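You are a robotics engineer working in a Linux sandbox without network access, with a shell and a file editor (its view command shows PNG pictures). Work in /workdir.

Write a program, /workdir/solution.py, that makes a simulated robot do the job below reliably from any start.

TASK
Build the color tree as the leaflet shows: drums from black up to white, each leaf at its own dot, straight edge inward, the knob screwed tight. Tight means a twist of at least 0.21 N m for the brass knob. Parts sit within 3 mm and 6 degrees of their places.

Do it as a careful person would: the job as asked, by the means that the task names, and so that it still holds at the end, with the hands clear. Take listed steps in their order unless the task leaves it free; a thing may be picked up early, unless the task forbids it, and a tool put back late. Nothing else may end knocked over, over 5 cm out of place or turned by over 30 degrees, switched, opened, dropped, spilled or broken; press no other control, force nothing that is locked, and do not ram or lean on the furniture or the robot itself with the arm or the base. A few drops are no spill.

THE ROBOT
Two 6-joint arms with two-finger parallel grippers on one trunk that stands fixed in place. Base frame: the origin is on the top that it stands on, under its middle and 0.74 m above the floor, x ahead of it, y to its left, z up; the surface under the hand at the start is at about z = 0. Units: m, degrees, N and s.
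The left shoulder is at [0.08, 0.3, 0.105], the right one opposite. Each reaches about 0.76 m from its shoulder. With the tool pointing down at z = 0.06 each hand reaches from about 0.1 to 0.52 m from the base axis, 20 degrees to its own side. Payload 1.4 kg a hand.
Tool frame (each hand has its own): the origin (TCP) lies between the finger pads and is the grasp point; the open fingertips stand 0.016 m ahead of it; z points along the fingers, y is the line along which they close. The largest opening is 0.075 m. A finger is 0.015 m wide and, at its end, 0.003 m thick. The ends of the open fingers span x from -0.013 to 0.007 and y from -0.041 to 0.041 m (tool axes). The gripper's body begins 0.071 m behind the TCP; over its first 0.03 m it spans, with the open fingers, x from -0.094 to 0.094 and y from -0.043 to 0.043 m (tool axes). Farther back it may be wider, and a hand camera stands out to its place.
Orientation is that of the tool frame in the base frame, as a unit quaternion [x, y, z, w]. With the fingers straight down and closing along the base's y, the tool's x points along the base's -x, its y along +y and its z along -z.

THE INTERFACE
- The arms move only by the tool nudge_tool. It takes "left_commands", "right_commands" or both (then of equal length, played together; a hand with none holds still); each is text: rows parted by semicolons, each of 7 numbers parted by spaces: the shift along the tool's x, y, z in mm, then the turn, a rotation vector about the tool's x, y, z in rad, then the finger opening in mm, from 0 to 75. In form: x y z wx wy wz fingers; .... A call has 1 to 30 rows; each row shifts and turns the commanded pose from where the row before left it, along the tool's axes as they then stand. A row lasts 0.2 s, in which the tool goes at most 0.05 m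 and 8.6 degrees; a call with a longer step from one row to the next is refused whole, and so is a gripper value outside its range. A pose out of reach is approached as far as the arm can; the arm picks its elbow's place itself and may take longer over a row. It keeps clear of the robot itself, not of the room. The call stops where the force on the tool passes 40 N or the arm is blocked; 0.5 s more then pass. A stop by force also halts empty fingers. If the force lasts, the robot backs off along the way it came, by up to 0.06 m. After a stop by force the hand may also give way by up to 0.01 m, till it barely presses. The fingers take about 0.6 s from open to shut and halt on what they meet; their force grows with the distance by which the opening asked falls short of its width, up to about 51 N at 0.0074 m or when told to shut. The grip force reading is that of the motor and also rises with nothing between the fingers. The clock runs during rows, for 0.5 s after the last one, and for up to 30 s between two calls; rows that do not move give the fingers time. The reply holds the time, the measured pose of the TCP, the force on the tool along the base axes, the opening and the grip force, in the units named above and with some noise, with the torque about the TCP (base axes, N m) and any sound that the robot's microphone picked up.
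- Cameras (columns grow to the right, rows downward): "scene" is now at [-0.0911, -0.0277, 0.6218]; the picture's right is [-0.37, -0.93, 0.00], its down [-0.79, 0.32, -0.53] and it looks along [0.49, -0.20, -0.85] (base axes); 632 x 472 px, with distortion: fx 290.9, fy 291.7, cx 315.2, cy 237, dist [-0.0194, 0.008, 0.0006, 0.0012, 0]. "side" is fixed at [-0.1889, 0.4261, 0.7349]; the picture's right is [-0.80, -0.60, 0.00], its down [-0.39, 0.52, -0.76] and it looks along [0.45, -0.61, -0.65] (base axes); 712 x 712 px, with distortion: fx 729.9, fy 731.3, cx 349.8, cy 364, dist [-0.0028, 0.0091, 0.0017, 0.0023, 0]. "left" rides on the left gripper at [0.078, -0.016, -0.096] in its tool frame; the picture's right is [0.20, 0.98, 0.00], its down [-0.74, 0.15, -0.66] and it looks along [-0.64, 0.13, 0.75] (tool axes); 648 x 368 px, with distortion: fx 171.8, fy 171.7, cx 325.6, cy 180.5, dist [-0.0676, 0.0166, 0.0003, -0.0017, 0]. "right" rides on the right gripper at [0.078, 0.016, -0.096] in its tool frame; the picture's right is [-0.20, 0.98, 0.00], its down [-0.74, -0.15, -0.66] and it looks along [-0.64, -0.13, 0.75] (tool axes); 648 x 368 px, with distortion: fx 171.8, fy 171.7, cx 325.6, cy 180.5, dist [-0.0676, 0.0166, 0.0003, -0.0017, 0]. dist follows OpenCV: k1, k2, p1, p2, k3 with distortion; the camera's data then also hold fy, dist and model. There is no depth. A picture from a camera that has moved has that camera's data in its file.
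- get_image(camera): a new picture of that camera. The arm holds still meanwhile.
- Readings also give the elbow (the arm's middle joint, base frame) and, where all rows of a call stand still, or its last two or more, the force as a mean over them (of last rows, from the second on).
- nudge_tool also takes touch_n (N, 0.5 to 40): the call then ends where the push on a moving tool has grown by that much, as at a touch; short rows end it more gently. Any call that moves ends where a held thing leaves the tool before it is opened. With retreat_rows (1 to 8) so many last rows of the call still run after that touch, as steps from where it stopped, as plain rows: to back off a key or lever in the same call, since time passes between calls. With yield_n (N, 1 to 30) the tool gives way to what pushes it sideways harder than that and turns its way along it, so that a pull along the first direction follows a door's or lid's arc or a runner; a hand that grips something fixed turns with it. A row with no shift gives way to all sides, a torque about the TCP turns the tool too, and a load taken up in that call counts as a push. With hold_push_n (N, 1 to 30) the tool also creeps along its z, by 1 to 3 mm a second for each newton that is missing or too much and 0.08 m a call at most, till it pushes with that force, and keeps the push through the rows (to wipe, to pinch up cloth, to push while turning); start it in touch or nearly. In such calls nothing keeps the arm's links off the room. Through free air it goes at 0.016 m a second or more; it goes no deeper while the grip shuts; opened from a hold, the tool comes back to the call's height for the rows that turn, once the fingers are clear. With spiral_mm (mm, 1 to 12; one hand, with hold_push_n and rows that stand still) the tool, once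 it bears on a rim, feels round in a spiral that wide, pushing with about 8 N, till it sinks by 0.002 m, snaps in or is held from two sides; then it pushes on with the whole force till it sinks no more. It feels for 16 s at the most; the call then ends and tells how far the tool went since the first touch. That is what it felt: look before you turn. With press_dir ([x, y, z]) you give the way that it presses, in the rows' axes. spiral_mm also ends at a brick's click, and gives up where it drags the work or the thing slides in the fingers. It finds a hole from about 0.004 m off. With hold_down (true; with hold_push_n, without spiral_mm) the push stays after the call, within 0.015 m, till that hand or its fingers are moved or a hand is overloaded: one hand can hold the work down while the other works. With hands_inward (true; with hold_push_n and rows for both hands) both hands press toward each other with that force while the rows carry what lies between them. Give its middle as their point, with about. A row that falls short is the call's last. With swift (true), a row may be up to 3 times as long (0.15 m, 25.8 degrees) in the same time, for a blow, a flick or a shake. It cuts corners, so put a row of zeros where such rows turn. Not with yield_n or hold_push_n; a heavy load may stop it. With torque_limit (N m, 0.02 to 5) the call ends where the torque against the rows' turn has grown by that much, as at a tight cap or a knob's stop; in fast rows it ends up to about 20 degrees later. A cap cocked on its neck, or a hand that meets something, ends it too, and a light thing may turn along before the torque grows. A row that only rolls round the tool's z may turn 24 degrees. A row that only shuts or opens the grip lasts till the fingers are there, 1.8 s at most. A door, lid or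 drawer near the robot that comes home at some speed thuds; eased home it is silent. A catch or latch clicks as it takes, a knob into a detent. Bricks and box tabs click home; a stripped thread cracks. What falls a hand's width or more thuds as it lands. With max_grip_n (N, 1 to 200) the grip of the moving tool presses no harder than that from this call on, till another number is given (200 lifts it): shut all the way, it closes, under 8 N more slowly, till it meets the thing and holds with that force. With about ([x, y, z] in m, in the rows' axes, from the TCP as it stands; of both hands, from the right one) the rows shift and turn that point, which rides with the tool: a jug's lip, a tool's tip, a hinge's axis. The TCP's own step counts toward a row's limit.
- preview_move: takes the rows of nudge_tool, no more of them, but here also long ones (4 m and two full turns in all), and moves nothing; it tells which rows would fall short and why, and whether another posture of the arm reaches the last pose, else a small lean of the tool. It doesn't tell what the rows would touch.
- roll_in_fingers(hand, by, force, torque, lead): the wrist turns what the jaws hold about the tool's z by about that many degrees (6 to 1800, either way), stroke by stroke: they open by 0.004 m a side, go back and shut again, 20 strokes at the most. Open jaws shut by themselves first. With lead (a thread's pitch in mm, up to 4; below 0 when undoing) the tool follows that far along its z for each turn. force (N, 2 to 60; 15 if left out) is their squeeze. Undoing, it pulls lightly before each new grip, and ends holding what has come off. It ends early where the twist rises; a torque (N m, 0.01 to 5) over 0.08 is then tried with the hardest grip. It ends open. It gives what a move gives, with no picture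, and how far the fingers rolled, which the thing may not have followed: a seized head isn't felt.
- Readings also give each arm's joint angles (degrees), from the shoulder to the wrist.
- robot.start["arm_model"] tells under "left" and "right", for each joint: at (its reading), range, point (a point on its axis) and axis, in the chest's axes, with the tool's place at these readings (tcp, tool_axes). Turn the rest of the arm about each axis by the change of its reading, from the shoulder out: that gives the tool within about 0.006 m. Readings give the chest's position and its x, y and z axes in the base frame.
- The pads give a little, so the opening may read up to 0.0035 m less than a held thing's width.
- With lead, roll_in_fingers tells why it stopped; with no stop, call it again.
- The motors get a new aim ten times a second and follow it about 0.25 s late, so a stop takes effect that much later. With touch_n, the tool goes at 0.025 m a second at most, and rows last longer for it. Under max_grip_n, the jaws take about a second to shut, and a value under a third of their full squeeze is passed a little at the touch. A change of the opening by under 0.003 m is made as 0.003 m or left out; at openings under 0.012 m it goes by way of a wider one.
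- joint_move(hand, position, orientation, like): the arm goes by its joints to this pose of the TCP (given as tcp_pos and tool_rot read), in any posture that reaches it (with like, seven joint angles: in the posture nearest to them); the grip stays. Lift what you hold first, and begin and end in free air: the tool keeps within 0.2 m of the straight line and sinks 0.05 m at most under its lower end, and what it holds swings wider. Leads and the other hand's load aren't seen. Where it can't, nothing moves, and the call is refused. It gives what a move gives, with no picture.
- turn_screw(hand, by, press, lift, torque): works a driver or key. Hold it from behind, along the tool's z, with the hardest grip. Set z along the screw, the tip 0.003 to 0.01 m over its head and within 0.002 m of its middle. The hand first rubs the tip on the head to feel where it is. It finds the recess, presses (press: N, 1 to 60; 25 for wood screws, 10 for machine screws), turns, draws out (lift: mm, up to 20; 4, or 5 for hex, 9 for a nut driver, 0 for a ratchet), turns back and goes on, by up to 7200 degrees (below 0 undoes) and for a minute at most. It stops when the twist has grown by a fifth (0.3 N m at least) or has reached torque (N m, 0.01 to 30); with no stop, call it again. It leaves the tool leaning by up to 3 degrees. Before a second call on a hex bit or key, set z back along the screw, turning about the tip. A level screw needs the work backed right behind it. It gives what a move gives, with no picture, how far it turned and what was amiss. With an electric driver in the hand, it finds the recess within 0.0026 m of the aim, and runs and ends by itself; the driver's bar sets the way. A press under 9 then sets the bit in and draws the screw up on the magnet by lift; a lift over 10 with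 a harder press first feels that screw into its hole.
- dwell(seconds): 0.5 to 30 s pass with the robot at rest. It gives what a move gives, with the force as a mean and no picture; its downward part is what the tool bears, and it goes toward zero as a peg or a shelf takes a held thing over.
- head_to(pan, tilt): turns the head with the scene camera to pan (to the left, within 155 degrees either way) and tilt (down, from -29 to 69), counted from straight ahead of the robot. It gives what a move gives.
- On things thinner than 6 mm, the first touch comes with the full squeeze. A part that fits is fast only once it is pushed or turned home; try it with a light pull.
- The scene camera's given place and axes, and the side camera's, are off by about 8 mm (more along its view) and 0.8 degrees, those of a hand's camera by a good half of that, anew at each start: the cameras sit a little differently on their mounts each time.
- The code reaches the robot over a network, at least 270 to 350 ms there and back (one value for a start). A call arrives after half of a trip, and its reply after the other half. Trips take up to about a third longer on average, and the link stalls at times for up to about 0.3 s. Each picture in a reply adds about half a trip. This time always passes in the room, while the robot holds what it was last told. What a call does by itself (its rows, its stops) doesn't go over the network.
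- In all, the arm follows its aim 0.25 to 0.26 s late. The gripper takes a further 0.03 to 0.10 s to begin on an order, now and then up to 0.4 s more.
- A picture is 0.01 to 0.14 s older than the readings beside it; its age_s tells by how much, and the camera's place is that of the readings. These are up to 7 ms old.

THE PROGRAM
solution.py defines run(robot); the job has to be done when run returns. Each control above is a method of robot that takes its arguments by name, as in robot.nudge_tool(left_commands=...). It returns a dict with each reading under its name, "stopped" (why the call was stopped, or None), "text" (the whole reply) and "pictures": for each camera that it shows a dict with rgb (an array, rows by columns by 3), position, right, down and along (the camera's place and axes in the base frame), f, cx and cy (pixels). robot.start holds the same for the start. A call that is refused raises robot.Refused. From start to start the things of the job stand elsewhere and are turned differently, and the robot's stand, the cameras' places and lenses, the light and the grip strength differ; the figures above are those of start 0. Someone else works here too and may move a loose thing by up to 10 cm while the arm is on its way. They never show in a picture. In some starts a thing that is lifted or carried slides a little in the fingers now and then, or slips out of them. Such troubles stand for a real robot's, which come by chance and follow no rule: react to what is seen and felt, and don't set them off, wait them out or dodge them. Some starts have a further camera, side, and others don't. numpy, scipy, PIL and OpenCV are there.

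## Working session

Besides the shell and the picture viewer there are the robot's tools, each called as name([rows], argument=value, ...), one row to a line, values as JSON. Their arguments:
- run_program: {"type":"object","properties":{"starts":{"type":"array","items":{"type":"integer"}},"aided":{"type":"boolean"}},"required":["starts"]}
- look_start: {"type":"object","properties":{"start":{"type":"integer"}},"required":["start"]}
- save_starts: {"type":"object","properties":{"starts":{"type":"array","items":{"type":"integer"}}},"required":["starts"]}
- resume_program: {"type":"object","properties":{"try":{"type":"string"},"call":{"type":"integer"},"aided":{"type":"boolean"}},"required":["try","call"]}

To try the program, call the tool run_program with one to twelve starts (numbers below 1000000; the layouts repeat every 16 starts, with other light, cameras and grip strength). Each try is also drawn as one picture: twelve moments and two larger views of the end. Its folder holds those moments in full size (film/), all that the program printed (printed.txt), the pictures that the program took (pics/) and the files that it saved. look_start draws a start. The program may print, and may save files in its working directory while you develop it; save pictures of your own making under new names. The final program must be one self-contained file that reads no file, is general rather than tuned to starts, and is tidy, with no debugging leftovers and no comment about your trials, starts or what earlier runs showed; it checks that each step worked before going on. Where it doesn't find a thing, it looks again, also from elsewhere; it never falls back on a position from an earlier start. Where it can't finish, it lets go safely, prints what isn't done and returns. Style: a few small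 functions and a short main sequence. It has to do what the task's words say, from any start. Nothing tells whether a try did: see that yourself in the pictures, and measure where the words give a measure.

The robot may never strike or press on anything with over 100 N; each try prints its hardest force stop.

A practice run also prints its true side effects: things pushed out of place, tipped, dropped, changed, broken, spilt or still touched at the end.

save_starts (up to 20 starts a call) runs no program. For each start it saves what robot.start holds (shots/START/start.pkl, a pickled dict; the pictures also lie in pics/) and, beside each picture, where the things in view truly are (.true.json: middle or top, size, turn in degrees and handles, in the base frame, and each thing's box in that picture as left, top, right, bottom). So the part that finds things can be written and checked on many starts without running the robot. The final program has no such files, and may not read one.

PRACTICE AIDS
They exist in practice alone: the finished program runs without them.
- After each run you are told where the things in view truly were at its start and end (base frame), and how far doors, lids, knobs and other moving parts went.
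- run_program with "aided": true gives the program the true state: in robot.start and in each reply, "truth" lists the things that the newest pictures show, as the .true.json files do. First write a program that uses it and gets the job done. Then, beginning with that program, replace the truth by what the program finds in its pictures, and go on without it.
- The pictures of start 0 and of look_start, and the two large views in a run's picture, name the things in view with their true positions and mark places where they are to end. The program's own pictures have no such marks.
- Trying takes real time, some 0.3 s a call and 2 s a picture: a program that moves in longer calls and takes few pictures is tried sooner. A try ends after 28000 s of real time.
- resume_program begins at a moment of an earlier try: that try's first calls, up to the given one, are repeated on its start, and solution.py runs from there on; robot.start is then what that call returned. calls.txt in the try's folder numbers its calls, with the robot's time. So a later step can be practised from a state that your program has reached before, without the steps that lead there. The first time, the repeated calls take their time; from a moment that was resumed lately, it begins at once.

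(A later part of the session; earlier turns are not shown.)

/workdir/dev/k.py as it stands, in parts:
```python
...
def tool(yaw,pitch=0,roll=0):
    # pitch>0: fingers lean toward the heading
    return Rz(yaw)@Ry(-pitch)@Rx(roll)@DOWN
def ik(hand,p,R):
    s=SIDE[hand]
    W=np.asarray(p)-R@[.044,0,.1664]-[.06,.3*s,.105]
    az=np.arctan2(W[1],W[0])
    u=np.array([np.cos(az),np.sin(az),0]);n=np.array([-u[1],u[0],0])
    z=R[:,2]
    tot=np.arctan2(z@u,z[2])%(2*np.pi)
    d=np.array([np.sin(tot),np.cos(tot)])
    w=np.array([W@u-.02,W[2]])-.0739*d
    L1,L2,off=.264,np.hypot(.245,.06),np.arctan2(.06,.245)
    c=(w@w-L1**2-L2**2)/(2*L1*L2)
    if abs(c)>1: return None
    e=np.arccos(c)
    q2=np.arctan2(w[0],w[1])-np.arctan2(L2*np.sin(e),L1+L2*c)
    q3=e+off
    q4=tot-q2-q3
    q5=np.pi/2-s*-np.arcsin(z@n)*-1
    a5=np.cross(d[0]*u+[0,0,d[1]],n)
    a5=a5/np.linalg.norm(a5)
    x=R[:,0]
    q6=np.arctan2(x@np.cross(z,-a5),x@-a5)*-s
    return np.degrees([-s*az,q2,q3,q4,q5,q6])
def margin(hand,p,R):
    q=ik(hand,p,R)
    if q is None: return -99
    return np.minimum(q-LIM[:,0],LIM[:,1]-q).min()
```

```bash
cd /workdir; sed -i 's/q5=np.pi\/2-s\*-np.arcsin(z@n)\*-1/q5=np.pi\/2+s*np.arcsin(z@n)/' dev/k.py; python3 -c "
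import sys;sys.path.insert(0,'dev')
from k import *
np.set_printoptions(precision=2,suppress=True,linewidth=200)
print(tool(0,30))
# left arm, target along +x at distance r, tool heading yaw rel. to the arm: feasible pitch ranges (margin 3)
def rng(p,yaw,h='left'):
    ok=[a for a in range(-90,91,5) if margin(h,p,tool(yaw,a))>3]
    if not ok: return '   --   '
    return f'{ok[0]:3d}..{ok[-1]:3d}'+('' if len(ok)==(ok[-1]-ok[0])//5+1 else '*')
for z in (.02,.13,.165,.2,.28):
  print('z',z)
  for r in (.15,.2,.25,.3,.35,.4,.45,.5,.55,.6):
    print('  r',r,' | '.join(rng([.06+r,.3,z],y) for y in (0,30,60,75,90,105,120,150,180)))
"
```

```text
[[-0.87  0.    0.5 ]
 [ 0.    1.    0.  ]
 [-0.5   0.   -0.87]]
z 0.02
  r 0.15 -50.. 45 | -55.. 70 | -70.. 50 | -75.. 45 | -85.. 30 | -90.. 20 | -90..  5 | -90..-20 |    --   
  r 0.2 -40.. 50 | -45.. 60 | -60.. 65 | -70.. 50 | -80.. 35 | -85.. 20 | -90..  5 | -45..-40 |    --   
  r 0.25 -30.. 55 | -35.. 65 | -50.. 75 | -60.. 55 | -75.. 40 | -85.. 25 | -85..  5 |    --    |    --   
  r 0.3 -25.. 65 | -30.. 75 | -40.. 80 | -55.. 65 | -70.. 45 | -80.. 25 | -85..  5 |    --    |    --   
  r 0.35 -15.. 75 | -20.. 80 | -30.. 85 | -45.. 70 | -65.. 50 | -80.. 30 | -85..  0 |    --    |    --   
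  r 0.4 -10.. 80 | -10.. 80 | -20.. 85 | -35.. 75 | -60.. 50 | -80.. 30 | -75..  0 |    --    |    --   
  r 0.45   0.. 80 |   0.. 85 | -10.. 90 | -20.. 75 | -50.. 50 | -80.. 25 | -70..  0 |    --    |    --   
  r 0.5  10.. 85 |  10.. 90 |  10.. 90 |   5.. 80 | -10.. 20 | -80..  5 | -65.. -5 |    --    |    --   
  r 0.55  20.. 90 |  25.. 90 |  30.. 90 |    --    |    --    |    --    | -60..-10 |    --    |    --   
  r 0.6  35.. 90 |  35.. 90 |  55.. 90 |    --    |    --    |    --    | -55..-40 |    --    |    --   
z 0.13
  r 0.15 -10.. 60 | -10.. 60 | -10.. 40 | -15.. 30 | -20.. 15 | -30..  5 | -40.. -5 | -90..-20* |    --   
  r 0.2 -10.. 70 | -10.. 85 | -15.. 60 | -25.. 45 | -35.. 25 | -55.. 15 | -75..  5 | -80..-40 |    --   
  r 0.25  -5.. 80 | -10.. 85 | -15.. 75 | -25.. 55 | -40.. 35 | -65.. 20 | -80..  5 |    --    |    --   
  r 0.3  -5.. 85 |  -5.. 90 | -10.. 80 | -20.. 60 | -40.. 35 | -70.. 20 | -85..  5 |    --    |    --   
  r 0.35   0.. 90 |   0.. 90 |  -5.. 85 | -10.. 65 | -35.. 30 | -70.. 15 | -85..  0 |    --    |    --   
  r 0.4   5.. 90 |   5.. 90 |   5.. 90 |   5.. 70 | -10..  5 | -70..  0 | -75..  0 |    --    |    --   
  r 0.45  15.. 90 |  15.. 90 |  20.. 90 |  35.. 70 |    --    | -70..-15 | -70.. -5 |    --    |    --   
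  r 0.5  20.. 90 |  25.. 90 |  35.. 90 |    --    |    --    | -65..-50 | -65..-20 |    --    |    --   
  r 0.55  30.. 90 |  35.. 90 |  50.. 90 |    --    |    --    |    --    | -60..-35 |    --    |    --   
  r 0.6  45.. 90 |  45.. 90 |  70.. 90 |    --    |    --    |    --    | -55..-55 |    --    |    --   
z 0.165
  r 0.15   5.. 65 |   5.. 60 |  20.. 20 |    --    |    --    |    --    |    --    |    --    |    --   
  r 0.2   0.. 75 |   0.. 85 |   5.. 50 |   5.. 25 |    --    |    --    | -55..-10 | -85..-40 |    --   
  r 0.25   0.. 90 |   0.. 90 |   0.. 70 |   0.. 40 | -10..  5 | -50..  0 | -75.. -5 |    --    |    --   
  r 0.3   5.. 90 |   5.. 90 |   5.. 80 |   5.. 50 |    --    | -60..  0 | -85..  0 |    --    |    --   
  r 0.35  10.. 90 |  10.. 90 |  10.. 85 |  15.. 55 |    --    | -65..-10 | -85.. -5 |    --    |    --   
  r 0.4  15.. 90 |  15.. 90 |  20.. 90 |  40.. 55 |    --    | -65..-20 | -75..-10 |    --    |    --   
  r 0.45  20.. 90 |  20.. 90 |  30.. 90 |    --    |    --    | -65..-45 | -70..-15 |    --    |    --   
  r 0.5  25.. 90 |  30.. 90 |  45.. 90 |    --    |    --    |    --    | -65..-30 |    --    |    --   
  r 0.55  35.. 90 |  40.. 90 |  60.. 90 |    --    |    --    |    --    | -60..-40 |    --    |    --   
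  r 0.6  45.. 90 |  50.. 90 |  75.. 90 |    --    |    --    |    --    |    --    |    --    |    --   
z 0.2
  r 0.15  20.. 70 |  20.. 55 |    --    |    --    |    --    |    --    |    --    |    --    |    --   
  r 0.2  15.. 80 |  15.. 85 |    --    |    --    |    --    |    --    |    --    | -85..-40 |    --   
  r 0.25  10.. 90 |  10.. 90 |  20.. 65 |    --    |    --    |    --    | -65..-25 |    --    |    --   
  r 0.3  10.. 90 |  15.. 90 |  20.. 80 |    --    |    --    |    --    | -80..-15 |    --    |    --   
  r 0.35  15.. 90 |  15.. 90 |  25.. 85 |    --    |    --    |    --    | -85..-20 |    --    |    --   
  r 0.4  20.. 90 |  20.. 90 |  30.. 90 |    --    |    --    |    --    | -75..-20 |    --    |    --   
  r 0.45  25.. 90 |  25.. 90 |  40.. 90 |    --    |    --    |    --    | -70..-30 |    --    |    --   
  r 0.5  30.. 90 |  35.. 90 |  50.. 90 |    --    |    --    |    --    | -65..-40 |    --    |    --   
  r 0.55  40.. 90 |  45.. 90 |  65.. 90 |    --    |    --    |    --    | -60..-50 |    --    |    --   
  r 0.6  50.. 90 |  55.. 90 |  80.. 90 |    --    |    --    |    --    |    --    |    --    |    --   
z 0.28
  r 0.15  40.. 75 |    --    |    --    |    --    |    --    |    --    |    --    |    --    |    --   
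  r 0.2  35.. 90 |  40.. 85 |    --    |    --    |    --    |    --    |    --    | -85..-75 |    --   
  r 0.25  30.. 90 |  35.. 90 |    --    |    --    |    --    |    --    |    --    |    --    |    --   
  r 0.3  30.. 90 |  35.. 90 |    --    |    --    |    --    |    --    |    --    |    --    |    --   
  r 0.35  30.. 90 |  35.. 90 |  60.. 85 |    --    |    --    |    --    | -85..-55 |    --    |    --   
  r 0.4  35.. 90 |  35.. 90 |  60.. 90 |    --    |    --    |    --    | -75..-50 |    --    |    --   
  r 0.45  40.. 90 |  40.. 90 |  65.. 90 |    --    |    --    |    --    | -70..-50 |    --    |    --   
  r 0.5  45.. 90 |  50.. 90 |  70.. 90 |    --    |    --    |    --    | -65..-60 |    --    |    --   
  r 0.55  55.. 90 |  60.. 90 |  80.. 90 |    --    |    --    |    --    |    --    |    --    |    --   
  r 0.6  60.. 90 |  70.. 90 |  90.. 90 |    --    |    --    |    --    |    --    |    --    |    --   
```

```bash
cd /workdir; cat > dev/base.py <<'E'
import pickle, cv2
LOG=[]
def pose_of(r,h):
    return np.array(r[h+'_tcp_pos']),Rot.from_quat(r[h+'_tool_rot']).as_matrix()
class Arm:
    def __init__(s,robot,h):
        s.robot=robot;s.h=h
        s.p,s.R=pose_of(robot.start,h);s.g=75;s.r=robot.start
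    def rows(s,p,R,step=.04,astep=8.):
        dv=Rot.from_matrix(s.R.T@R).as_rotvec()
        n=int(max(1,np.ceil(np.linalg.norm(p-s.p)/step),np.ceil(np.degrees(np.linalg.norm(dv))/astep)))
        out=[]
        for i in range(n):
            Ri=s.R@Rot.from_rotvec(dv*i/n).as_matrix()
            out.append([*(Ri.T@(p-s.p)/n*1000),*(dv/n),s.g])
        return out
    def send(s,rows,**k):
        t=';'.join(' '.join(f'{v:.5f}' for v in r) for r in rows)
        s.r=s.robot.nudge_tool(**{s.h+'_commands':t},**k)
        return s.r
    def go(s,p,R=None,g=None,step=.04,astep=8.,show=True,**k):
        p=np.array(p,float);R=s.R if R is None else R
        if g is not None: s.g=g
        rows=s.rows(p,R,step,astep)
        for i in range(0,len(rows),30): r=s.send(rows[i:i+30],**k)
        s.p,s.R=p,R
        if show: s.show()
        return r
    def show(s,tag=''):
        r=s.r;pm,Rm=pose_of(r,s.h)
        print(tag,s.h,f"t={r['time_s']}",'cmd',s.p.round(4),'err',((pm-s.p)*1000).round(1),np.degrees(Rot.from_matrix(Rm@s.R.T).as_rotvec()).round(1),'F',r[s.h+'_contact_force'],'w',r[s.h+'_gripper_width'],r['stopped'],list(r.get('pictures',{})))
def snap(robot,cam,tag=''):
    r=robot.get_image(camera=cam)
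    LOG.append((tag,cam,r))
    return r
def dump():
    pickle.dump(LOG,open('log.pkl','wb'))
np.set_printoptions(suppress=True,linewidth=200)
E
cat > dev/e1.py <<'E'
def run(robot):
    print([a for a in dir(robot) if not a.startswith('_')])
    L,R=Arm(robot,'left'),Arm(robot,'right')
    T={t['name']:t for t in robot.start['truth']}
    f=np.array(T['color tree foot']['centre']);f[2]=0
    r=L.go(L.p+[0,0,.03],tool(0,15));print(r['text'])
    for i in range(3): L.go(L.p)
    for d in (1,1,1,1,1,1,-1,-1,-1,-1,-1,-1): L.go(L.p+[d*.001,0,0])
    for d in (1,1,1,1,1,1,-1,-1,-1,-1,-1,-1): L.go(L.p+[0,d*.001,0])
    for d in (1,1,1,1,1,1,-1,-1,-1,-1,-1,-1): L.go(L.p+[0,0,d*.001])
    R.go([.25,-.55,.2],tool(-30,30))
    R.go([.3,-.35,.24],tool(20,35))
    R.go([.25,-.25,.2],tool(35,20));snap(robot,'right')
    R.go([.28,-.22,.12],tool(30,5));snap(robot,'right')
    R.go([.25,-.2,.12],tool(20,20));snap(robot,'right')
    snap(robot,'scene');snap(robot,'side')
    L.go([.25,.2,.2],tool(-30,25));snap(robot,'left')
    L.go([.25,.0,.12],tool(-70,20));snap(robot,'left')
    snap(robot,'right')
    dump()
E
cat dev/k.py dev/base.py dev/e1.py > solution.py
```

```text
(no output)
```

run_program(starts=[2], aided=true)

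```text
start 2: the program ran to its end; ended at 59 s after 55 calls; force stops 0; side effects: none; picture: runs/003_start2/film.png
truly, at the start (base frame, m): color tree foot middle [0.401, -0.156, 0.087], turned 179.0 degrees; black drum middle [0.2, -0.158, 0.016], turned -107.0 degrees; dark grey drum middle [0.168, 0.097, 0.014], turned 144.0 degrees; light grey drum middle [0.24, -0.275, 0.016], turned -3.0 degrees; white drum middle [0.2, -0.039, 0.015], turned -178.0 degrees; green hue leaf middle [0.401, 0.142, 0.075], turned 8.0 degrees; red hue leaf middle [0.408, 0.096, 0.076], turned 8.0 degrees; purple hue leaf middle [0.414, 0.051, 0.076], turned 8.0 degrees; yellow hue leaf middle [0.421, 0.005, 0.075], turned 8.0 degrees; blue hue leaf middle [0.378, -0.362, 0.076], turned -2.0 degrees; pink hue leaf middle [0.376, -0.408, 0.075], turned -2.0 degrees; orange hue leaf middle [0.374, -0.454, 0.075], turned -2.0 degrees; teal hue leaf middle [0.361, -0.499, 0.075], turned -2.0 degrees; top disc middle [0.177, 0.209, 0.007], turned 155.0 degrees; brass knob middle [0.219, -0.423, 0.009], turned -82.0 degrees; leaf holder middle [0.39, 0.071, 0.012], turned -82.0 degrees
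truly, at the end (base frame, m): color tree foot middle [0.401, -0.156, 0.087], turned 179.0 degrees; black drum middle [0.2, -0.158, 0.016], turned -107.0 degrees; dark grey drum middle [0.168, 0.097, 0.014], turned 144.0 degrees; light grey drum middle [0.24, -0.275, 0.016], turned -3.0 degrees; white drum middle [0.2, -0.039, 0.015], turned -178.0 degrees; green hue leaf middle [0.401, 0.142, 0.075], turned 8.0 degrees; red hue leaf middle [0.408, 0.096, 0.076], turned 8.0 degrees; purple hue leaf middle [0.414, 0.051, 0.076], turned 8.0 degrees; yellow hue leaf middle [0.421, 0.005, 0.075], turned 8.0 degrees; blue hue leaf middle [0.378, -0.362, 0.076], turned -2.0 degrees; pink hue leaf middle [0.376, -0.408, 0.075], turned -2.0 degrees; orange hue leaf middle [0.374, -0.454, 0.075], turned -2.0 degrees; teal hue leaf middle [0.361, -0.499, 0.075], turned -2.0 degrees; top disc middle [0.177, 0.209, 0.007], turned 155.0 degrees; brass knob middle [0.219, -0.423, 0.009], turned -82.0 degrees; leaf holder middle [0.39, 0.071, 0.012], turned -82.0 degrees
 [1.5, -0.7, 1.5] w 0.075 None []
 left t=27.4 cmd [0.3975 0.2963 0.1458] err [-0.3 -0.7 -2.7] [-0.1  0.7 -0.4] F [1.2, 0.4, 0.8] w 0.075 None []
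 left t=28.4 cmd [0.3975 0.2953 0.1458] err [-0.3  0.  -3.1] [-0.1  0.9 -0.4] F [-1.1, 0.0, -0.8] w 0.075 None []
 left t=29.4 cmd [0.3975 0.2943 0.1458] err [-0.4  0.1 -2.7] [-0.2  0.7 -0.5] F [0.2, 0.0, -0.6] w 0.075 None []
 left t=30.5 cmd [0.3975 0.2943 0.1468] err [-0.4  0.1 -3.7] [-0.2  0.7 -0.5] F [-0.4, 0.2, 0.2] w 0.075 None []
 left t=31.5 cmd [0.3975 0.2943 0.1478] err [-0.4  0.  -4.7] [-0.2  0.7 -0.5] F [0.1, 1.4, 0.2] w 0.075 None []
 left t=32.7 cmd [0.3975 0.2943 0.1488] err [-0.3  0.  -5.4] [-0.2  0.7 -0.5] F [-0.2, -0.3, -1.3] w 0.075 None []
 left t=33.8 cmd [0.3975 0.2943 0.1498] err [ 0.3 -0.2 -4.8] [-0.2  0.6 -0.5] F [-0.6, 0.1, -0.7] w 0.075 None []
 left t=34.8 cmd [0.3975 0.2943 0.1508] err [ 0.4 -0.1 -5. ] [-0.2  0.6 -0.4] F [0.6, -0.1, -0.2] w 0.075 None []
 left t=35.9 cmd [0.3975 0.2943 0.1518] err [ 0.6 -0.2 -5.5] [-0.2  0.5 -0.3] F [-0.6, -0.7, -0.6] w 0.075 None []
 left t=36.9 cmd [0.3975 0.2943 0.1508] err [ 0.7 -0.4 -4.3] [-0.2  0.5 -0.3] F [0.0, 0.5, -1.2] w 0.075 None []
 left t=37.9 cmd [0.3975 0.2943 0.1498] err [ 0.7 -0.5 -3.2] [-0.2  0.5 -0.4] F [-0.4, 0.8, -0.7] w 0.075 None []
 left t=39.0 cmd [0.3975 0.2943 0.1488] err [ 0.7 -0.5 -2.2] [-0.2  0.5 -0.4] F [1.2, -0.5, 1.0] w 0.075 None []
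 left t=40.0 cmd [0.3975 0.2943 0.1478] err [ 0.7 -0.5 -1.3] [-0.2  0.5 -0.4] F [0.9, -0.6, -0.5] w 0.075 None []
 left t=41.0 cmd [0.3975 0.2943 0.1468] err [-0.4 -0.3 -2. ] [-0.2  0.6 -0.4] F [1.2, 0.2, 0.8] w 0.075 None []
 left t=42.1 cmd [0.3975 0.2943 0.1458] err [ 0.  -0.5 -1.1] [-0.2  0.6 -0.3] F [0.6, 0.1, 0.7] w 0.075 None []
 right t=44.2 cmd [ 0.25 -0.55  0.2 ] err [-0.6 -0.6 -0.8] [0.3 0.8 0.1] F [1.0, -0.6, 0.5] w 0.075 None []
 right t=46.4 cmd [ 0.3  -0.35  0.24] err [ 0.6 -1.7 -5.9] [ 0.3  0.8 -0.3] F [0.9, -1.1, -0.3] w 0.075 None []
 right t=47.9 cmd [ 0.25 -0.25  0.2 ] err [ 3.5 -1.   3.4] [ 0.4 -0.9  0.4] F [-0.4, 0.3, 0.0] w 0.075 None []
 right t=49.9 cmd [ 0.28 -0.22  0.12] err [-0.2  0.1  3.7] [ 0.8 -0.5  0.1] F [-0.7, -0.1, -0.1] w 0.075 None []
 right t=51.8 cmd [ 0.25 -0.2   0.12] err [-0.6  0.3  1.2] [0.4 0.5 0.3] F [-0.8, -0.3, 0.4] w 0.075 None []
 left t=55.0 cmd [0.25 0.2  0.2 ] err [ 3.5 -3.2  3.4] [-0.7 -0.6 -0.3] F [1.1, 0.3, 1.4] w 0.075 None []
 left t=57.6 cmd [0.25 0.   0.12] err [-1.3  7.1  1.9] [ 0.9 -0.   1. ] F [-0.4, 0.8, 0.4] w 0.075 None []
```

```bash
cd /workdir; ls runs/003_start2 runs/003_start2/pics; head -c 4500 runs/003_start2/printed.txt; head -5 runs/003_start2/calls.txt
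```

```text
runs/003_start2:
calls.txt
film
film.png
log.pkl
pics
printed.txt
solution.py

runs/003_start2/pics:
000_left.json
000_left.png
000_right.json
000_right.png
000_scene.json
000_scene.png
000_side.json
000_side.png
053_right.json
053_right.png
055_right.json
055_right.png
057_right.json
057_right.png
058_scene.json
058_scene.png
059_side.json
059_side.png
061_left.json
061_left.png
064_left.json
064_left.png
065_right.json
065_right.png
['Refused', 'start']
 left t=1.3 cmd [0.3975 0.2943 0.1458] err [ 1.1 -0.1 -1.1] [-0.3  0.7 -0.3] F [3.0, 0.0, 1.4] w 0.075 None []
time_s: 1.3
left_tcp_pos: [0.3986, 0.2942, 0.1447]
left_tool_rot: [0.002, 0.992, -0.003, 0.124]
left_contact_force: [3.0, 0.0, 1.4]
left_moment: [0.01, 0.02, -0.03]
left_gripper_width: 0.075
left_grip_force: 0.0
left_joint angles: [0.8, 11.2, 0.0, 87.1, 67.5, 89.9, 0.6]
left_elbow: [0.1311, 0.299, 0.364]
right_tcp_pos: [0.1883, -0.6285, 0.1276]
right_tool_rot: [0.002, 1.0, -0.018, 0.003]
right_contact_force: [-0.4, 0.3, 0.7]
right_moment: [-0.01, 0.01, 0.0]
right_gripper_width: 0.075
right_grip_force: 0.0
right_joint angles: [-62.1, 20.2, 0.0, 80.1, 77.8, 90.6, -61.9]
right_elbow: [0.112, -0.398, 0.3529]
left joints allow a turn about the tool's z of: [120.0, -120.0]
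chest position: [0.0001, 0.0001, 0.105]
chest axes: [[1.0, 0.0, 0.0], [0.0, 1.0, 0.0], [0.0, 0.0, 1.0]]
head pan, tilt: [-14.2, 57.3]
 left t=2.3 cmd [0.3975 0.2943 0.1458] err [ 0.3  0.  -1.8] [-0.3  0.9 -0.3] F [1.1, 0.2, 1.0] w 0.075 None []
 left t=3.4 cmd [0.3975 0.2943 0.1458] err [ 0.3  0.  -1.8] [-0.3  0.9 -0.3] F [1.9, 0.4, 0.3] w 0.075 None []
 left t=4.4 cmd [0.3975 0.2943 0.1458] err [ 0.2  0.  -1.9] [-0.3  0.9 -0.3] F [0.9, 0.5, 0.2] w 0.075 None []
 left t=5.5 cmd [0.3985 0.2943 0.1458] err [-0.8  0.  -1.9] [-0.3  0.9 -0.3] F [0.3, -0.1, 0.7] w 0.075 None []
 left t=6.5 cmd [0.3995 0.2943 0.1458] err [-1.4  0.1 -1.9] [-0.3  0.9 -0.3] F [1.1, 0.6, 0.1] w 0.075 None []
 left t=7.6 cmd [0.4005 0.2943 0.1458] err [-2.4  0.  -1.9] [-0.3  0.9 -0.3] F [0.3, -0.2, 0.3] w 0.075 None []
 left t=8.7 cmd [0.4015 0.2943 0.1458] err [-3.3 -0.1 -2. ] [-0.3  0.9 -0.3] F [-1.1, 0.0, -0.9] w 0.075 None []
 left t=9.7 cmd [0.4025 0.2943 0.1458] err [-3.6 -0.5 -1.8] [-0.2  0.7 -0.3] F [-1.8, 0.5, -1.3] w 0.075 None []
 left t=10.7 cmd [0.4035 0.2943 0.1458] err [-4.5 -0.4 -1.7] [-0.3  0.7 -0.3] F [-0.9, -0.2, -0.1] w 0.075 None []
 left t=11.7 cmd [0.4025 0.2943 0.1458] err [-3.5 -0.4 -1.6] [-0.3  0.7 -0.3] F [-0.6, -0.6, -0.7] w 0.075 None []
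 left t=12.8 cmd [0.4015 0.2943 0.1458] err [-2.5 -0.6 -1.5] [-0.3  0.7 -0.4] F [-0.3, 0.0, -0.6] w 0.075 None []
 left t=13.9 cmd [0.4005 0.2943 0.1458] err [-1.6 -0.5 -1.3] [-0.3  0.7 -0.4] F [1.0, 0.0, 0.1] w 0.075 None []
 left t=15.0 cmd [0.3995 0.2943 0.1458] err [-0.5 -0.4 -1.5] [-0.3  0.7 -0.4] F [0.8, -0.3, 1.0] w 0.075 None []
 left t=16.1 cmd [0.3985 0.2943 0.1458] err [ 0.2 -0.7 -1.6] [-0.3  0.7 -0.4] F [1.3, 0.3, 0.6] w 0.075 None []
 left t=17.1 cmd [0.3975 0.2943 0.1458] err [ 0.2 -0.2 -1.9] [-0.3  0.7 -0.3] F [2.3, -0.6, 0.6] w 0.075 None []
 left t=18.1 cmd [0.3975 0.2953 0.1458] err [ 0.1 -1.2 -1.9] [-0.3  0.7 -0.3] F [1.3, -0.2, 0.9] w 0.075 None []
 left t=19.2 cmd [0.3975 0.2963 0.1458] err [ 0.1 -2.2 -1.9] [-0.3  0.7 -0.3] F [1.7, -0.7, 1.0] w 0.075 None []
 left t=20.2 cmd [0.3975 0.2973 0.1458] err [-0.2 -2.4 -2.2] [-0.3  0.7 -0.2] F [0.4, -0.7, 0.0] w 0.075 None []
 left t=21.3 cmd [0.3975 0.2983 0.1458] err [-0.2 -2.6 -2.3] [-0.2  0.7 -0.1] F [0.5, 0.1, 0.1] w 0.075 None []
 left t=22.3 cmd [0.3975 0.2993 0.1458] err [-0.6 -3.3 -2.6] [-0.2  0.9 -0.3] F [1.6, -1.0, 0.6] w 0.075 None []
 left t=23.3 cmd [0.3975 0.3003 0.1458] err [-0.8 -3.  -2.3] [-0.2  0.9 -0.3] F [1.0, 0.1, 1.4] w 0.075 None []
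 left t=24.4 cmd [0.3975 0.2993 0.1458] err [-0.6 -2.1 -2.4] [-0.2  0.9 -0.3] F [1.6, -0.8, 1.0] w 0.075 None []
 left t=25.4 cmd [0.3975 0.2983 0.1458] err [-0.6 -1.5 -2.4] [-0.2  0.9 -0.3] F [2.5, 0.0, 0.3] w 0.075 None []
 left t=26.4 cmd [0.3975 0.2973 0.1458] err [-0.2 -1.3 -2.7] [-0.1  0.9 -0.4] F [1.5, -0.7, 1.5] w 0.075 None []
 left t=27.4 cmd [0.3975 0.2963 0.1458] err [-0.3 -0.7 -2.7] [-0.1  0.7 -0.4] F [1.2, 0.4, 0.8] w 0.075 None []
 left t=28.4 cmd [0.3975 0.2953 0.1458] err [-0.3  0.  -3.1] [-0.1  0.9 -0.4] F [-1.1, 0.0, -0.8] w 0.075 None []
 left t=29.4 cmd [0.3975 0.2943 0.1458] err [-0.4  0.1 -2.7] [-0.2  0.7 -0.5] F [0.2, 0.0, -0.6] w 0.075 None []
 left t=30.5 cmd [0.3975 0.2943 0.1468] err [-0.4  0.1 -3.7] [-0.2  0.7 -0.5] F [-0.4, 0.2, 0.2] w 0.075 None []
 left t=31.5 cmd [0.3975 0.2943 0.1478] err [-0.4  0.  -4.7] [-0.2  0.7 -0.5] F [0.1, 1.4, 0.2] w 0.075 None []
 left t=32.7 cmd [0.3975 0.2943 0.1488] err [-0.3  0.  -5.4] [-0.2  0.7 -0.5] F [-0.2, -0.3, -1.3] w 0.075 None []
 left t=33.8 cmd [0.3975 0.2943 0.1498] err [ 0.3 -0.2 -4.8] [-0.2  0.6 -0.5] F [-0.6, 0.1, -0.7] w 0.075 None []
 left t=34.8 cmd [0.3975 0.2943 0.1508] err [ 0.4 -0.1 -5. ] [-1 1.3 s nudge_tool
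2 2.3 s nudge_tool
3 3.4 s nudge_tool
4 4.4 s nudge_tool
5 5.5 s nudge_tool
```

```bash
cd /workdir; cat > dev/m.py <<'E'
import sys,cv2,numpy as np
# montage: m.py out cols scale files...
out,cols,sc=sys.argv[1],int(sys.argv[2]),float(sys.argv[3])
ims=[]
for f in sys.argv[4:]:
    crop=None
    if ':' in f: f,c=f.split(':');crop=list(map(int,c.split(',')))
    im=cv2.imread(f)
    if crop: im=im[crop[1]:crop[3],crop[0]:crop[2]]
    im=cv2.resize(im,None,fx=sc,fy=sc,interpolation=cv2.INTER_CUBIC if sc>1 else cv2.INTER_AREA)
    cv2.putText(im,f.split('/')[-1][:-4],(4,14),0,.5,(0,255,255),1);ims.append(im)
H=max(i.shape[0] for i in ims);W=max(i.shape[1] for i in ims)
rows=(len(ims)+cols-1)//cols
M=np.zeros((rows*H,cols*W,3),np.uint8)
for k,i in enumerate(ims): M[k//cols*H:k//cols*H+i.shape[0],k%cols*W:k%cols*W+i.shape[1]]=i
cv2.imwrite(out,M)
E
P=runs/003_start2/pics; python3 dev/m.py v/a.png 2 1.2 $P/053_right.png $P/055_right.png $P/057_right.png $P/061_left.png $P/064_left.png $P/065_right.png
```

```text
(no output)
```

View /workdir/v/a.png

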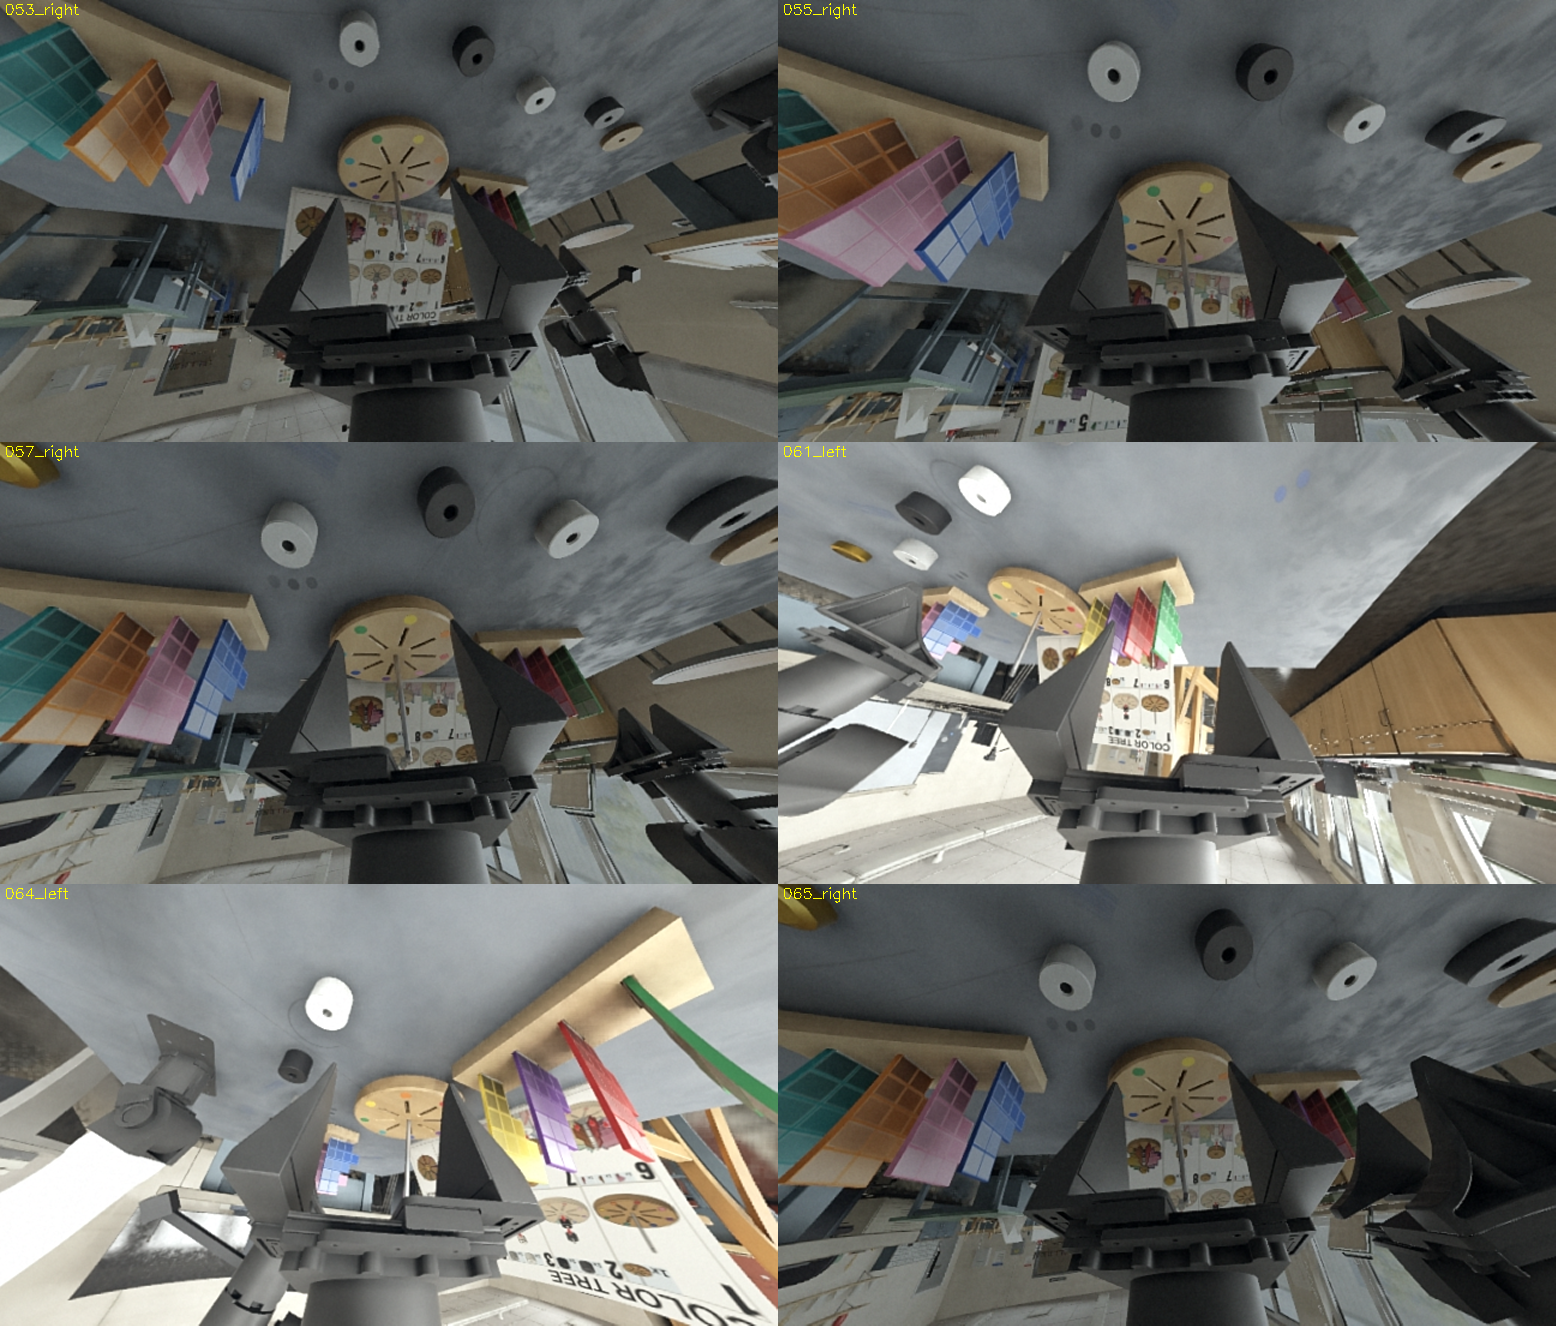

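```bash
cd /workdir; cat > dev/e2.py <<'E'
def run(robot):
    L,R=Arm(robot,'left'),Arm(robot,'right')
    T={t['name']:t for t in robot.start['truth']}
    f=np.array(T['color tree foot']['centre']);f[2]=0
    print(f)
    R.go([.25,-.55,.2],tool(-30,30))
    R.go([.27,-.4,.24],tool(20,35))
    R.go([.2,-.2,.16],tool(40,10))
    for p,y,a in [([.2,-.2,.1],40,0),([.2,-.2,.06],20,-10),([.23,-.16,.07],40,-10),([.23,-.14,.08],60,-10),([.24,-.14,.1],40,20),([.24,-.14,.15],40,40),([.26,-.12,.2],40,20),([.28,-.12,.2],20,20),([.28,-.10,.2],60,25),([.2,-.12,.12],10,5)]:
        print(ik('right',p,tool(y,a)).round(0))
        R.go(p,tool(y,a));snap(robot,'right','foot')
    R.go([.2,-.3,.18],tool(0,20))
    L.go([.3,.3,.18],tool(0,20))
    for p,y,a in [([.2,.1,.16],-40,10),([.2,.06,.08],-40,0),([.2,.06,.08],-20,-10),([.24,.04,.08],-60,-10),([.24,.04,.1],-40,20),([.24,.0,.15],-40,40),([.25,.0,.2],-40,20),([.28,-.02,.2],-20,25),([.28,-.02,.2],-60,25)]:
        print(ik('left',p,tool(y,a)).round(0))
        L.go(p,tool(y,a));snap(robot,'left','foot')
    L.go([.25,.25,.2],tool(-30,25))
    # push the foot with shut fingers
    R.go([.15,-.19,.1],tool(30,0),g=0)
    R.go(f+[-.125,-.04,.032])
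    snap(robot,'right');snap(robot,'side')
    for i in range(16):
        R.go(R.p+[.003,0,0])
    print([t for t in snap(robot,'side')['truth'] if 'foot' in t['name']])
    R.go(R.p+[-.03,0,0])
    R.go(R.p+[0,0,.1])
    dump()
E
cat dev/k.py dev/base.py dev/e2.py > solution.py
```

```text
(no output)
```

run_program(starts=[3], aided=true)

```text
start 3: the program ran to its end; ended at 77 s after 67 calls; force stops 0; side effects: none; picture: runs/004_start3/film.png
truly, at the start (base frame, m): color tree foot middle [0.281, -0.037, 0.087], turned -70.0 degrees; black drum middle [0.018, -0.141, 0.016], turned 93.0 degrees; dark grey drum middle [0.017, 0.156, 0.014], turned 24.0 degrees; light grey drum middle [0.096, -0.165, 0.016], turned -121.0 degrees; white drum middle [0.101, 0.003, 0.015], turned 148.0 degrees; green hue leaf middle [0.335, 0.286, 0.075], turned 7.0 degrees; red hue leaf middle [0.34, 0.24, 0.076], turned 7.0 degrees; purple hue leaf middle [0.345, 0.2, 0.076], turned 7.0 degrees; yellow hue leaf middle [0.351, 0.155, 0.075], turned 7.0 degrees; blue hue leaf middle [0.346, -0.257, 0.076], turned 30.0 degrees; pink hue leaf middle [0.369, -0.297, 0.075], turned 30.0 degrees; orange hue leaf middle [0.391, -0.337, 0.075], turned 30.0 degrees; teal hue leaf middle [0.405, -0.382, 0.075], turned 30.0 degrees; top disc middle [0.215, 0.293, 0.007], turned -141.0 degrees; brass knob middle [0.152, -0.342, 0.009], turned -82.0 degrees; leaf holder middle [0.321, 0.22, 0.012], turned -83.0 degrees
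truly, at the end (base frame, m): color tree foot middle [0.279, -0.039, 0.087], turned -70.0 degrees; black drum middle [0.018, -0.141, 0.016], turned 93.0 degrees; dark grey drum middle [0.017, 0.156, 0.014], turned 24.0 degrees; light grey drum middle [0.096, -0.165, 0.016], turned -121.0 degrees; white drum middle [0.101, 0.003, 0.015], turned 148.0 degrees; green hue leaf middle [0.335, 0.286, 0.075], turned 7.0 degrees; red hue leaf middle [0.34, 0.24, 0.076], turned 7.0 degrees; purple hue leaf middle [0.345, 0.2, 0.076], turned 7.0 degrees; yellow hue leaf middle [0.351, 0.155, 0.075], turned 7.0 degrees; blue hue leaf middle [0.346, -0.257, 0.076], turned 30.0 degrees; pink hue leaf middle [0.369, -0.297, 0.075], turned 30.0 degrees; orange hue leaf middle [0.391, -0.337, 0.075], turned 30.0 degrees; teal hue leaf middle [0.405, -0.382, 0.075], turned 30.0 degrees; top disc middle [0.215, 0.293, 0.007], turned -141.0 degrees; brass knob middle [0.152, -0.342, 0.009], turned -82.0 degrees; leaf holder middle [0.321, 0.22, 0.012], turned -83.0 degrees
 err [ 2.5 -1.5  3.1] [-0.  -0.8  0.1] F [0.4, -0.8, 0.3] w 0.075 None []
 right t=54.5 cmd [ 0.15 -0.19  0.1 ] err [ 2.9 -1.2  1.9] [-0.2 -0.5  0.1] F [-0.3, 0.5, 0.7] w 0.0 None []
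 right t=56.2 cmd [ 0.156 -0.077  0.032] err [-0.3 -5.2  0.3] [-0.6 -0.   0. ] F [-0.5, -1.5, -0.3] w 0.0 None []
 right t=58.2 cmd [ 0.159 -0.077  0.032] err [-1.4 -3.9  0. ] [-0.5 -0.3 -0.2] F [-0.7, -0.3, -0.6] w 0.0 None []
 right t=59.3 cmd [ 0.162 -0.077  0.032] err [-2.9 -2.9  0. ] [-0.5 -0.3 -0.2] F [-1.0, 0.3, -1.0] w 0.0 None []
 right t=60.3 cmd [ 0.165 -0.077  0.032] err [-2.3 -3.4 -0.1] [-0.5 -0.3 -0.2] F [-0.7, -0.9, -1.0] w 0.0 None []
 right t=61.4 cmd [ 0.168 -0.077  0.032] err [-1.4 -3.1 -0.1] [-0.5 -0.3 -0.2] F [-1.3, -1.4, -1.5] w 0.0 None []
 right t=62.4 cmd [ 0.171 -0.077  0.032] err [-2.4 -3.  -0.2] [-0.5 -0.3 -0.2] F [-0.9, -0.9, -0.5] w 0.0 None []
 right t=63.5 cmd [ 0.174 -0.077  0.032] err [-1.2 -3.  -0.4] [-0.4 -0.1 -0.2] F [-0.4, -0.9, -0.2] w 0.0 None []
 right t=64.5 cmd [ 0.177 -0.077  0.032] err [-1.8 -2.1 -0.2] [-0.4 -0.2 -0.2] F [-1.1, -1.1, 0.0] w 0.0 None []
 right t=65.6 cmd [ 0.18  -0.077  0.032] err [-2.9 -2.3 -0.1] [-0.4 -0.1 -0.2] F [-2.5, -1.4, 0.0] w 0.0 None []
 right t=66.6 cmd [ 0.183 -0.077  0.032] err [-5.4 -2.4  0.2] [-0.4  0.5 -0.1] F [-2.1, -0.5, 0.0] w 0.0 None []
 right t=67.7 cmd [ 0.186 -0.077  0.032] err [-7.9 -2.6  0.3] [-0.2  1.1  0. ] F [-2.4, 0.4, 0.9] w 0.0 None []
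 right t=68.7 cmd [ 0.189 -0.077  0.032] err [-10.8  -2.4   0.5] [-0.2  1.6  0. ] F [-3.5, -0.4, -0.1] w 0.0 None []
 right t=69.7 cmd [ 0.192 -0.077  0.032] err [-13.3  -2.    0.9] [-0.2  2.6  0. ] F [-4.5, -0.7, -0.2] w 0.0 None []
 right t=70.8 cmd [ 0.195 -0.077  0.032] err [-16.2  -1.8   1.1] [-0.2  3.   0. ] F [-5.4, -0.9, -0.3] w 0.0 None []
 right t=71.8 cmd [ 0.198 -0.077  0.032] err [-19.   -1.7   1.4] [-0.2  3.7 -0.1] F [-5.0, 0.1, 0.3] w 0.0 None []
 right t=72.9 cmd [ 0.201 -0.077  0.032] err [-20.9  -2.2   2.4] [-0.1  4.4  0. ] F [-6.2, 0.2, 0.4] w 0.0 None []
 right t=74.0 cmd [ 0.204 -0.077  0.032] err [-23.8  -2.    2.6] [0.  4.9 0. ] F [-6.5, -0.4, 0.0] w 0.0 None []
[{'name': 'color tree foot', 'centre': [0.279, -0.039, 0.087], 'size': [0.196, 0.196, 0.173], 'yaw': -70.0, 'tilt': 0, 'foot_top_z': [0.0, 0.173]}]
 right t=75.5 cmd [ 0.174 -0.077  0.032] err [-1.9 -2.2 -0.4] [-0.6  1.4  0. ] F [0.2, -1.2, -0.6] w 0.0 None []
 right t=76.9 cmd [ 0.174 -0.077  0.132] err [ 0.8 -1.  -6.4] [-0.4  1.1  0.1] F [-0.8, -0.5, -2.3] w 0.0 None []
```

```bash
cd /workdir; python3 -c "
import pickle
L=pickle.load(open('runs/004_start3/log.pkl','rb'))
for tag,cam,r in L:
    print(cam,r['time_s'],[(t['centre'],t['yaw']) for t in r['truth'] if 'foot' in t['name']],r[cam+'_tcp_pos'] if cam!='side' else '')
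"; head -c 3800 runs/004_start3/printed.txt | cut -c1-130; P=runs/004_start3/pics; python3 dev/m.py v/a.png 2 1.2 $(ls $P/0*_right.png | sed -n '2,7p')
```

```text
[ 0.281 -0.037  0.   ]
 right t=1.9 cmd [ 0.25 -0.55  0.2 ] err [ 0.7 -0.9 -1.8] [-0.1  0.7  0.4] F [2.1, -1.2, 1.0] w 0.075 None []
 right t=4.2 cmd [ 0.27 -0.4   0.24] err [ 0.  -3.9 -3.2] [ 0.4  0.6 -0.8] F [-0.3, -0.9, -1.0] w 0.075 None []
 right t=6.4 cmd [ 0.2  -0.2   0.16] err [-0.8  1.1  1.6] [0.1 0.  0.3] F [1.3, -0.1, 0.7] w 0.075 None []
[ 36. -12. 121.  71.  90.  -4.]
 right t=7.7 cmd [ 0.2 -0.2  0.1] err [1.1 2.5 0.8] [ 0.2 -0.2  0.1] F [-0.3, 0.9, 0.4] w 0.075 None []
[ 31.  -1. 123.  68.  88.  11.]
 right t=9.6 cmd [ 0.2  -0.2   0.06] err [1.1 0.2 2.1] [-0.3 -0.6  0.9] F [-0.8, -0.2, 1.1] w 0.075 None []
[ 40.   9. 110.  71.  90.  -0.]
 right t=11.7 cmd [ 0.23 -0.16  0.07] err [-0.3  0.  -2.2] [ 0.4 -0.3 -0.8] F [-0.9, -0.6, -0.4] w 0.075 None []
[ 47.  11. 106.  73.  92. -13.]
 right t=13.6 cmd [ 0.23 -0.14  0.08] err [-2.  -4.   0.7] [ 0.   0.6 -1.3] F [-0.2, -3.4, 0.2] w 0.075 None []
[ 42. -16. 124.  52.  91.   2.]
 right t=15.9 cmd [ 0.24 -0.14  0.1 ] err [-0.9  2.8  0.2] [-0.2  0.6  0.8] F [0.6, 1.2, 0.8] w 0.075 None []
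[ 42. -34. 129.  45.  92.   2.]
 right t=17.8 cmd [ 0.24 -0.14  0.15] err [ 0.2 -0.9  1.6] [0.2 0.3 0.3] F [0.6, -0.9, 0.8] w 0.075 None []
[42. -7. 94. 73. 91.  2.]
 right t=19.8 cmd [ 0.26 -0.12  0.2 ] err [-3.  -2.7 -3. ] [-0.7 -1.   0.4] F [-1.0, -1.1, -0.5] w 0.075 None []
[40. -3. 90. 74. 97. 19.]
 right t=21.8 cmd [ 0.28 -0.12  0.2 ] err [-2.9  1.  -2.4] [ 0.2 -0.1  0.9] F [-0.3, 0.5, -1.4] w 0.075 None []
[ 40.  -5.  93.  68.  82. -18.]
 right t=24.3 cmd [ 0.28 -0.1   0.2 ] err [-0.7 -1.4 -2.2] [-0.7  0.4 -0.5] F [0.0, -0.6, -0.7] w 0.075 None []
[ 48.  -6. 111.  71.  93.  38.]
 right t=27.1 cmd [ 0.2  -0.12  0.12] err [2.9 0.5 3.1] [ 0.6 -0.4  0.2] F [-0.2, -1.6, -0.1] w 0.075 None []
 right t=29.4 cmd [ 0.2  -0.3   0.18] err [ 1.2  0.7 -2. ] [-0.1  0.3 -0.6] F [-0.3, 0.6, -1.2] w 0.075 None []
 left t=30.8 cmd [0.3  0.3  0.18] err [-3.6 -1.9  0.7] [-0.7  0.5  0.1] F [0.6, -0.8, 1.1] w 0.075 None []
[ 54.  -5. 101.  75.  92.  14.]
 left t=32.9 cmd [0.2  0.1  0.16] err [ 0.9  4.2 -2.5] [-0.1 -0.5  0.1] F [-0.5, 0.3, -0.6] w 0.075 None []
[ 57.  11. 103.  66.  90.  17.]
 left t=34.8 cmd [0.2  0.06 0.08] err [1.  8.4 1.3] [ 0.5 -0.7 -0.6] F [0.5, 1.3, 0.3] w 0.075 None []
[52. 18. 97. 74. 85. 31.]
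 left t=37.0 cmd [0.2  0.06 0.08] err [-0.4  3.1 -0.6] [-0.2 -0.9 -1.3] F [-1.8, 2.1, -0.3] w 0.075 None []
[56. 30. 80. 80. 91. -4.]
 left t=39.3 cmd [0.24 0.04 0.08] err [-2.7 24.3  8.1] [4.9 0.2 1. ] F [0.6, 5.3, 0.0] w 0.075 None []
[ 56.   1. 109.  51.  95.  15.]
 left t=41.7 cmd [0.24 0.04 0.1 ] err [ 0.1  1.  -0.6] [ 0.7  0.7 -0.6] F [1.5, -1.3, 0.5] w 0.075 None []
[ 64.  -8. 112.  38. 105.  19.]
 left t=43.6 cmd [0.24 0.   0.15] err [-2.6  2.  -0.2] [ 0.8  0.4 -0.4] F [1.6, -1.3, 0.3] w 0.075 None []
[58. 12. 73. 75. 96. 17.]
 left t=45.5 cmd [0.25 0.   0.2 ] err [-1.8  2.1  0.4] [-0.3 -0.6 -0. ] F [-2.1, 2.3, -1.5] w 0.075 None []
[ 58.  18.  67.  75. 105.  36.]
 left t=47.6 cmd [ 0.28 -0.02  0.2 ] err [-5.6  0.9  0.6] [-0.5  0.4 -1. ] F [-0.2, 1.9, -2.5] w 0.075 None []
[55. 15. 72. 69. 88. -4.]
 left t=49.9 cmd [ 0.28 -0.02  0.2 ] err [-0.7 -1.5 -2.9] [0.9 0.2 0.3] F [-1.3, 0.0, -0.9] w 0.075 None []
 left t=52.7 cmd [0.25 0.25 0.2 ] err [ 2.5 -1.5  3.1] [-0.  -0.8  0.1] F [0.4, -0.8, 0.3] w 0.075 None []
 right t=54.5 cmd [ 0.15 -0.19  0.1 ] err [ 2.9 -1.2  1.9] [-0.2 -0.5  0.1] F [-0.3, 0.5, 0.7] w 0.0 None []
 right t=56.2 cmd [ 0.156 -0.077  0.032] err [-0.3 -5.2  0.3] [-0.6 -0.   0. ] F [-0.5, -1.5, -0.3] w 0.0 None []
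 right t=58.2 cmd [ 0.159 -0.077  0.032] err [-1.4 -3.9  0. ] [-0.5 -0.3 -0.2] F [-0.7, -0.3, -0.6] w 0.0 None []
 right t=59.3 cmd [ 0.162 -0.077  0.032] err [-2.9 -2.9  0. ] [-0.5 -0.3 -0.2] F [-1.0, 0.3, -1.0] w 0.0 None []
 right t=60.3 cmd [ 0.165 -0.077  0Traceback (most recent call last):
  File "<string>", line 5, in <module>
    print(cam,r['time_s'],[(t['centre'],t['yaw']) for t in r['truth'] if 'foot' in t['name']],r[cam+'_tcp_pos'] if cam!='side' else '')
              ~^^^^^^^^^^
KeyError: 'time_s'
```

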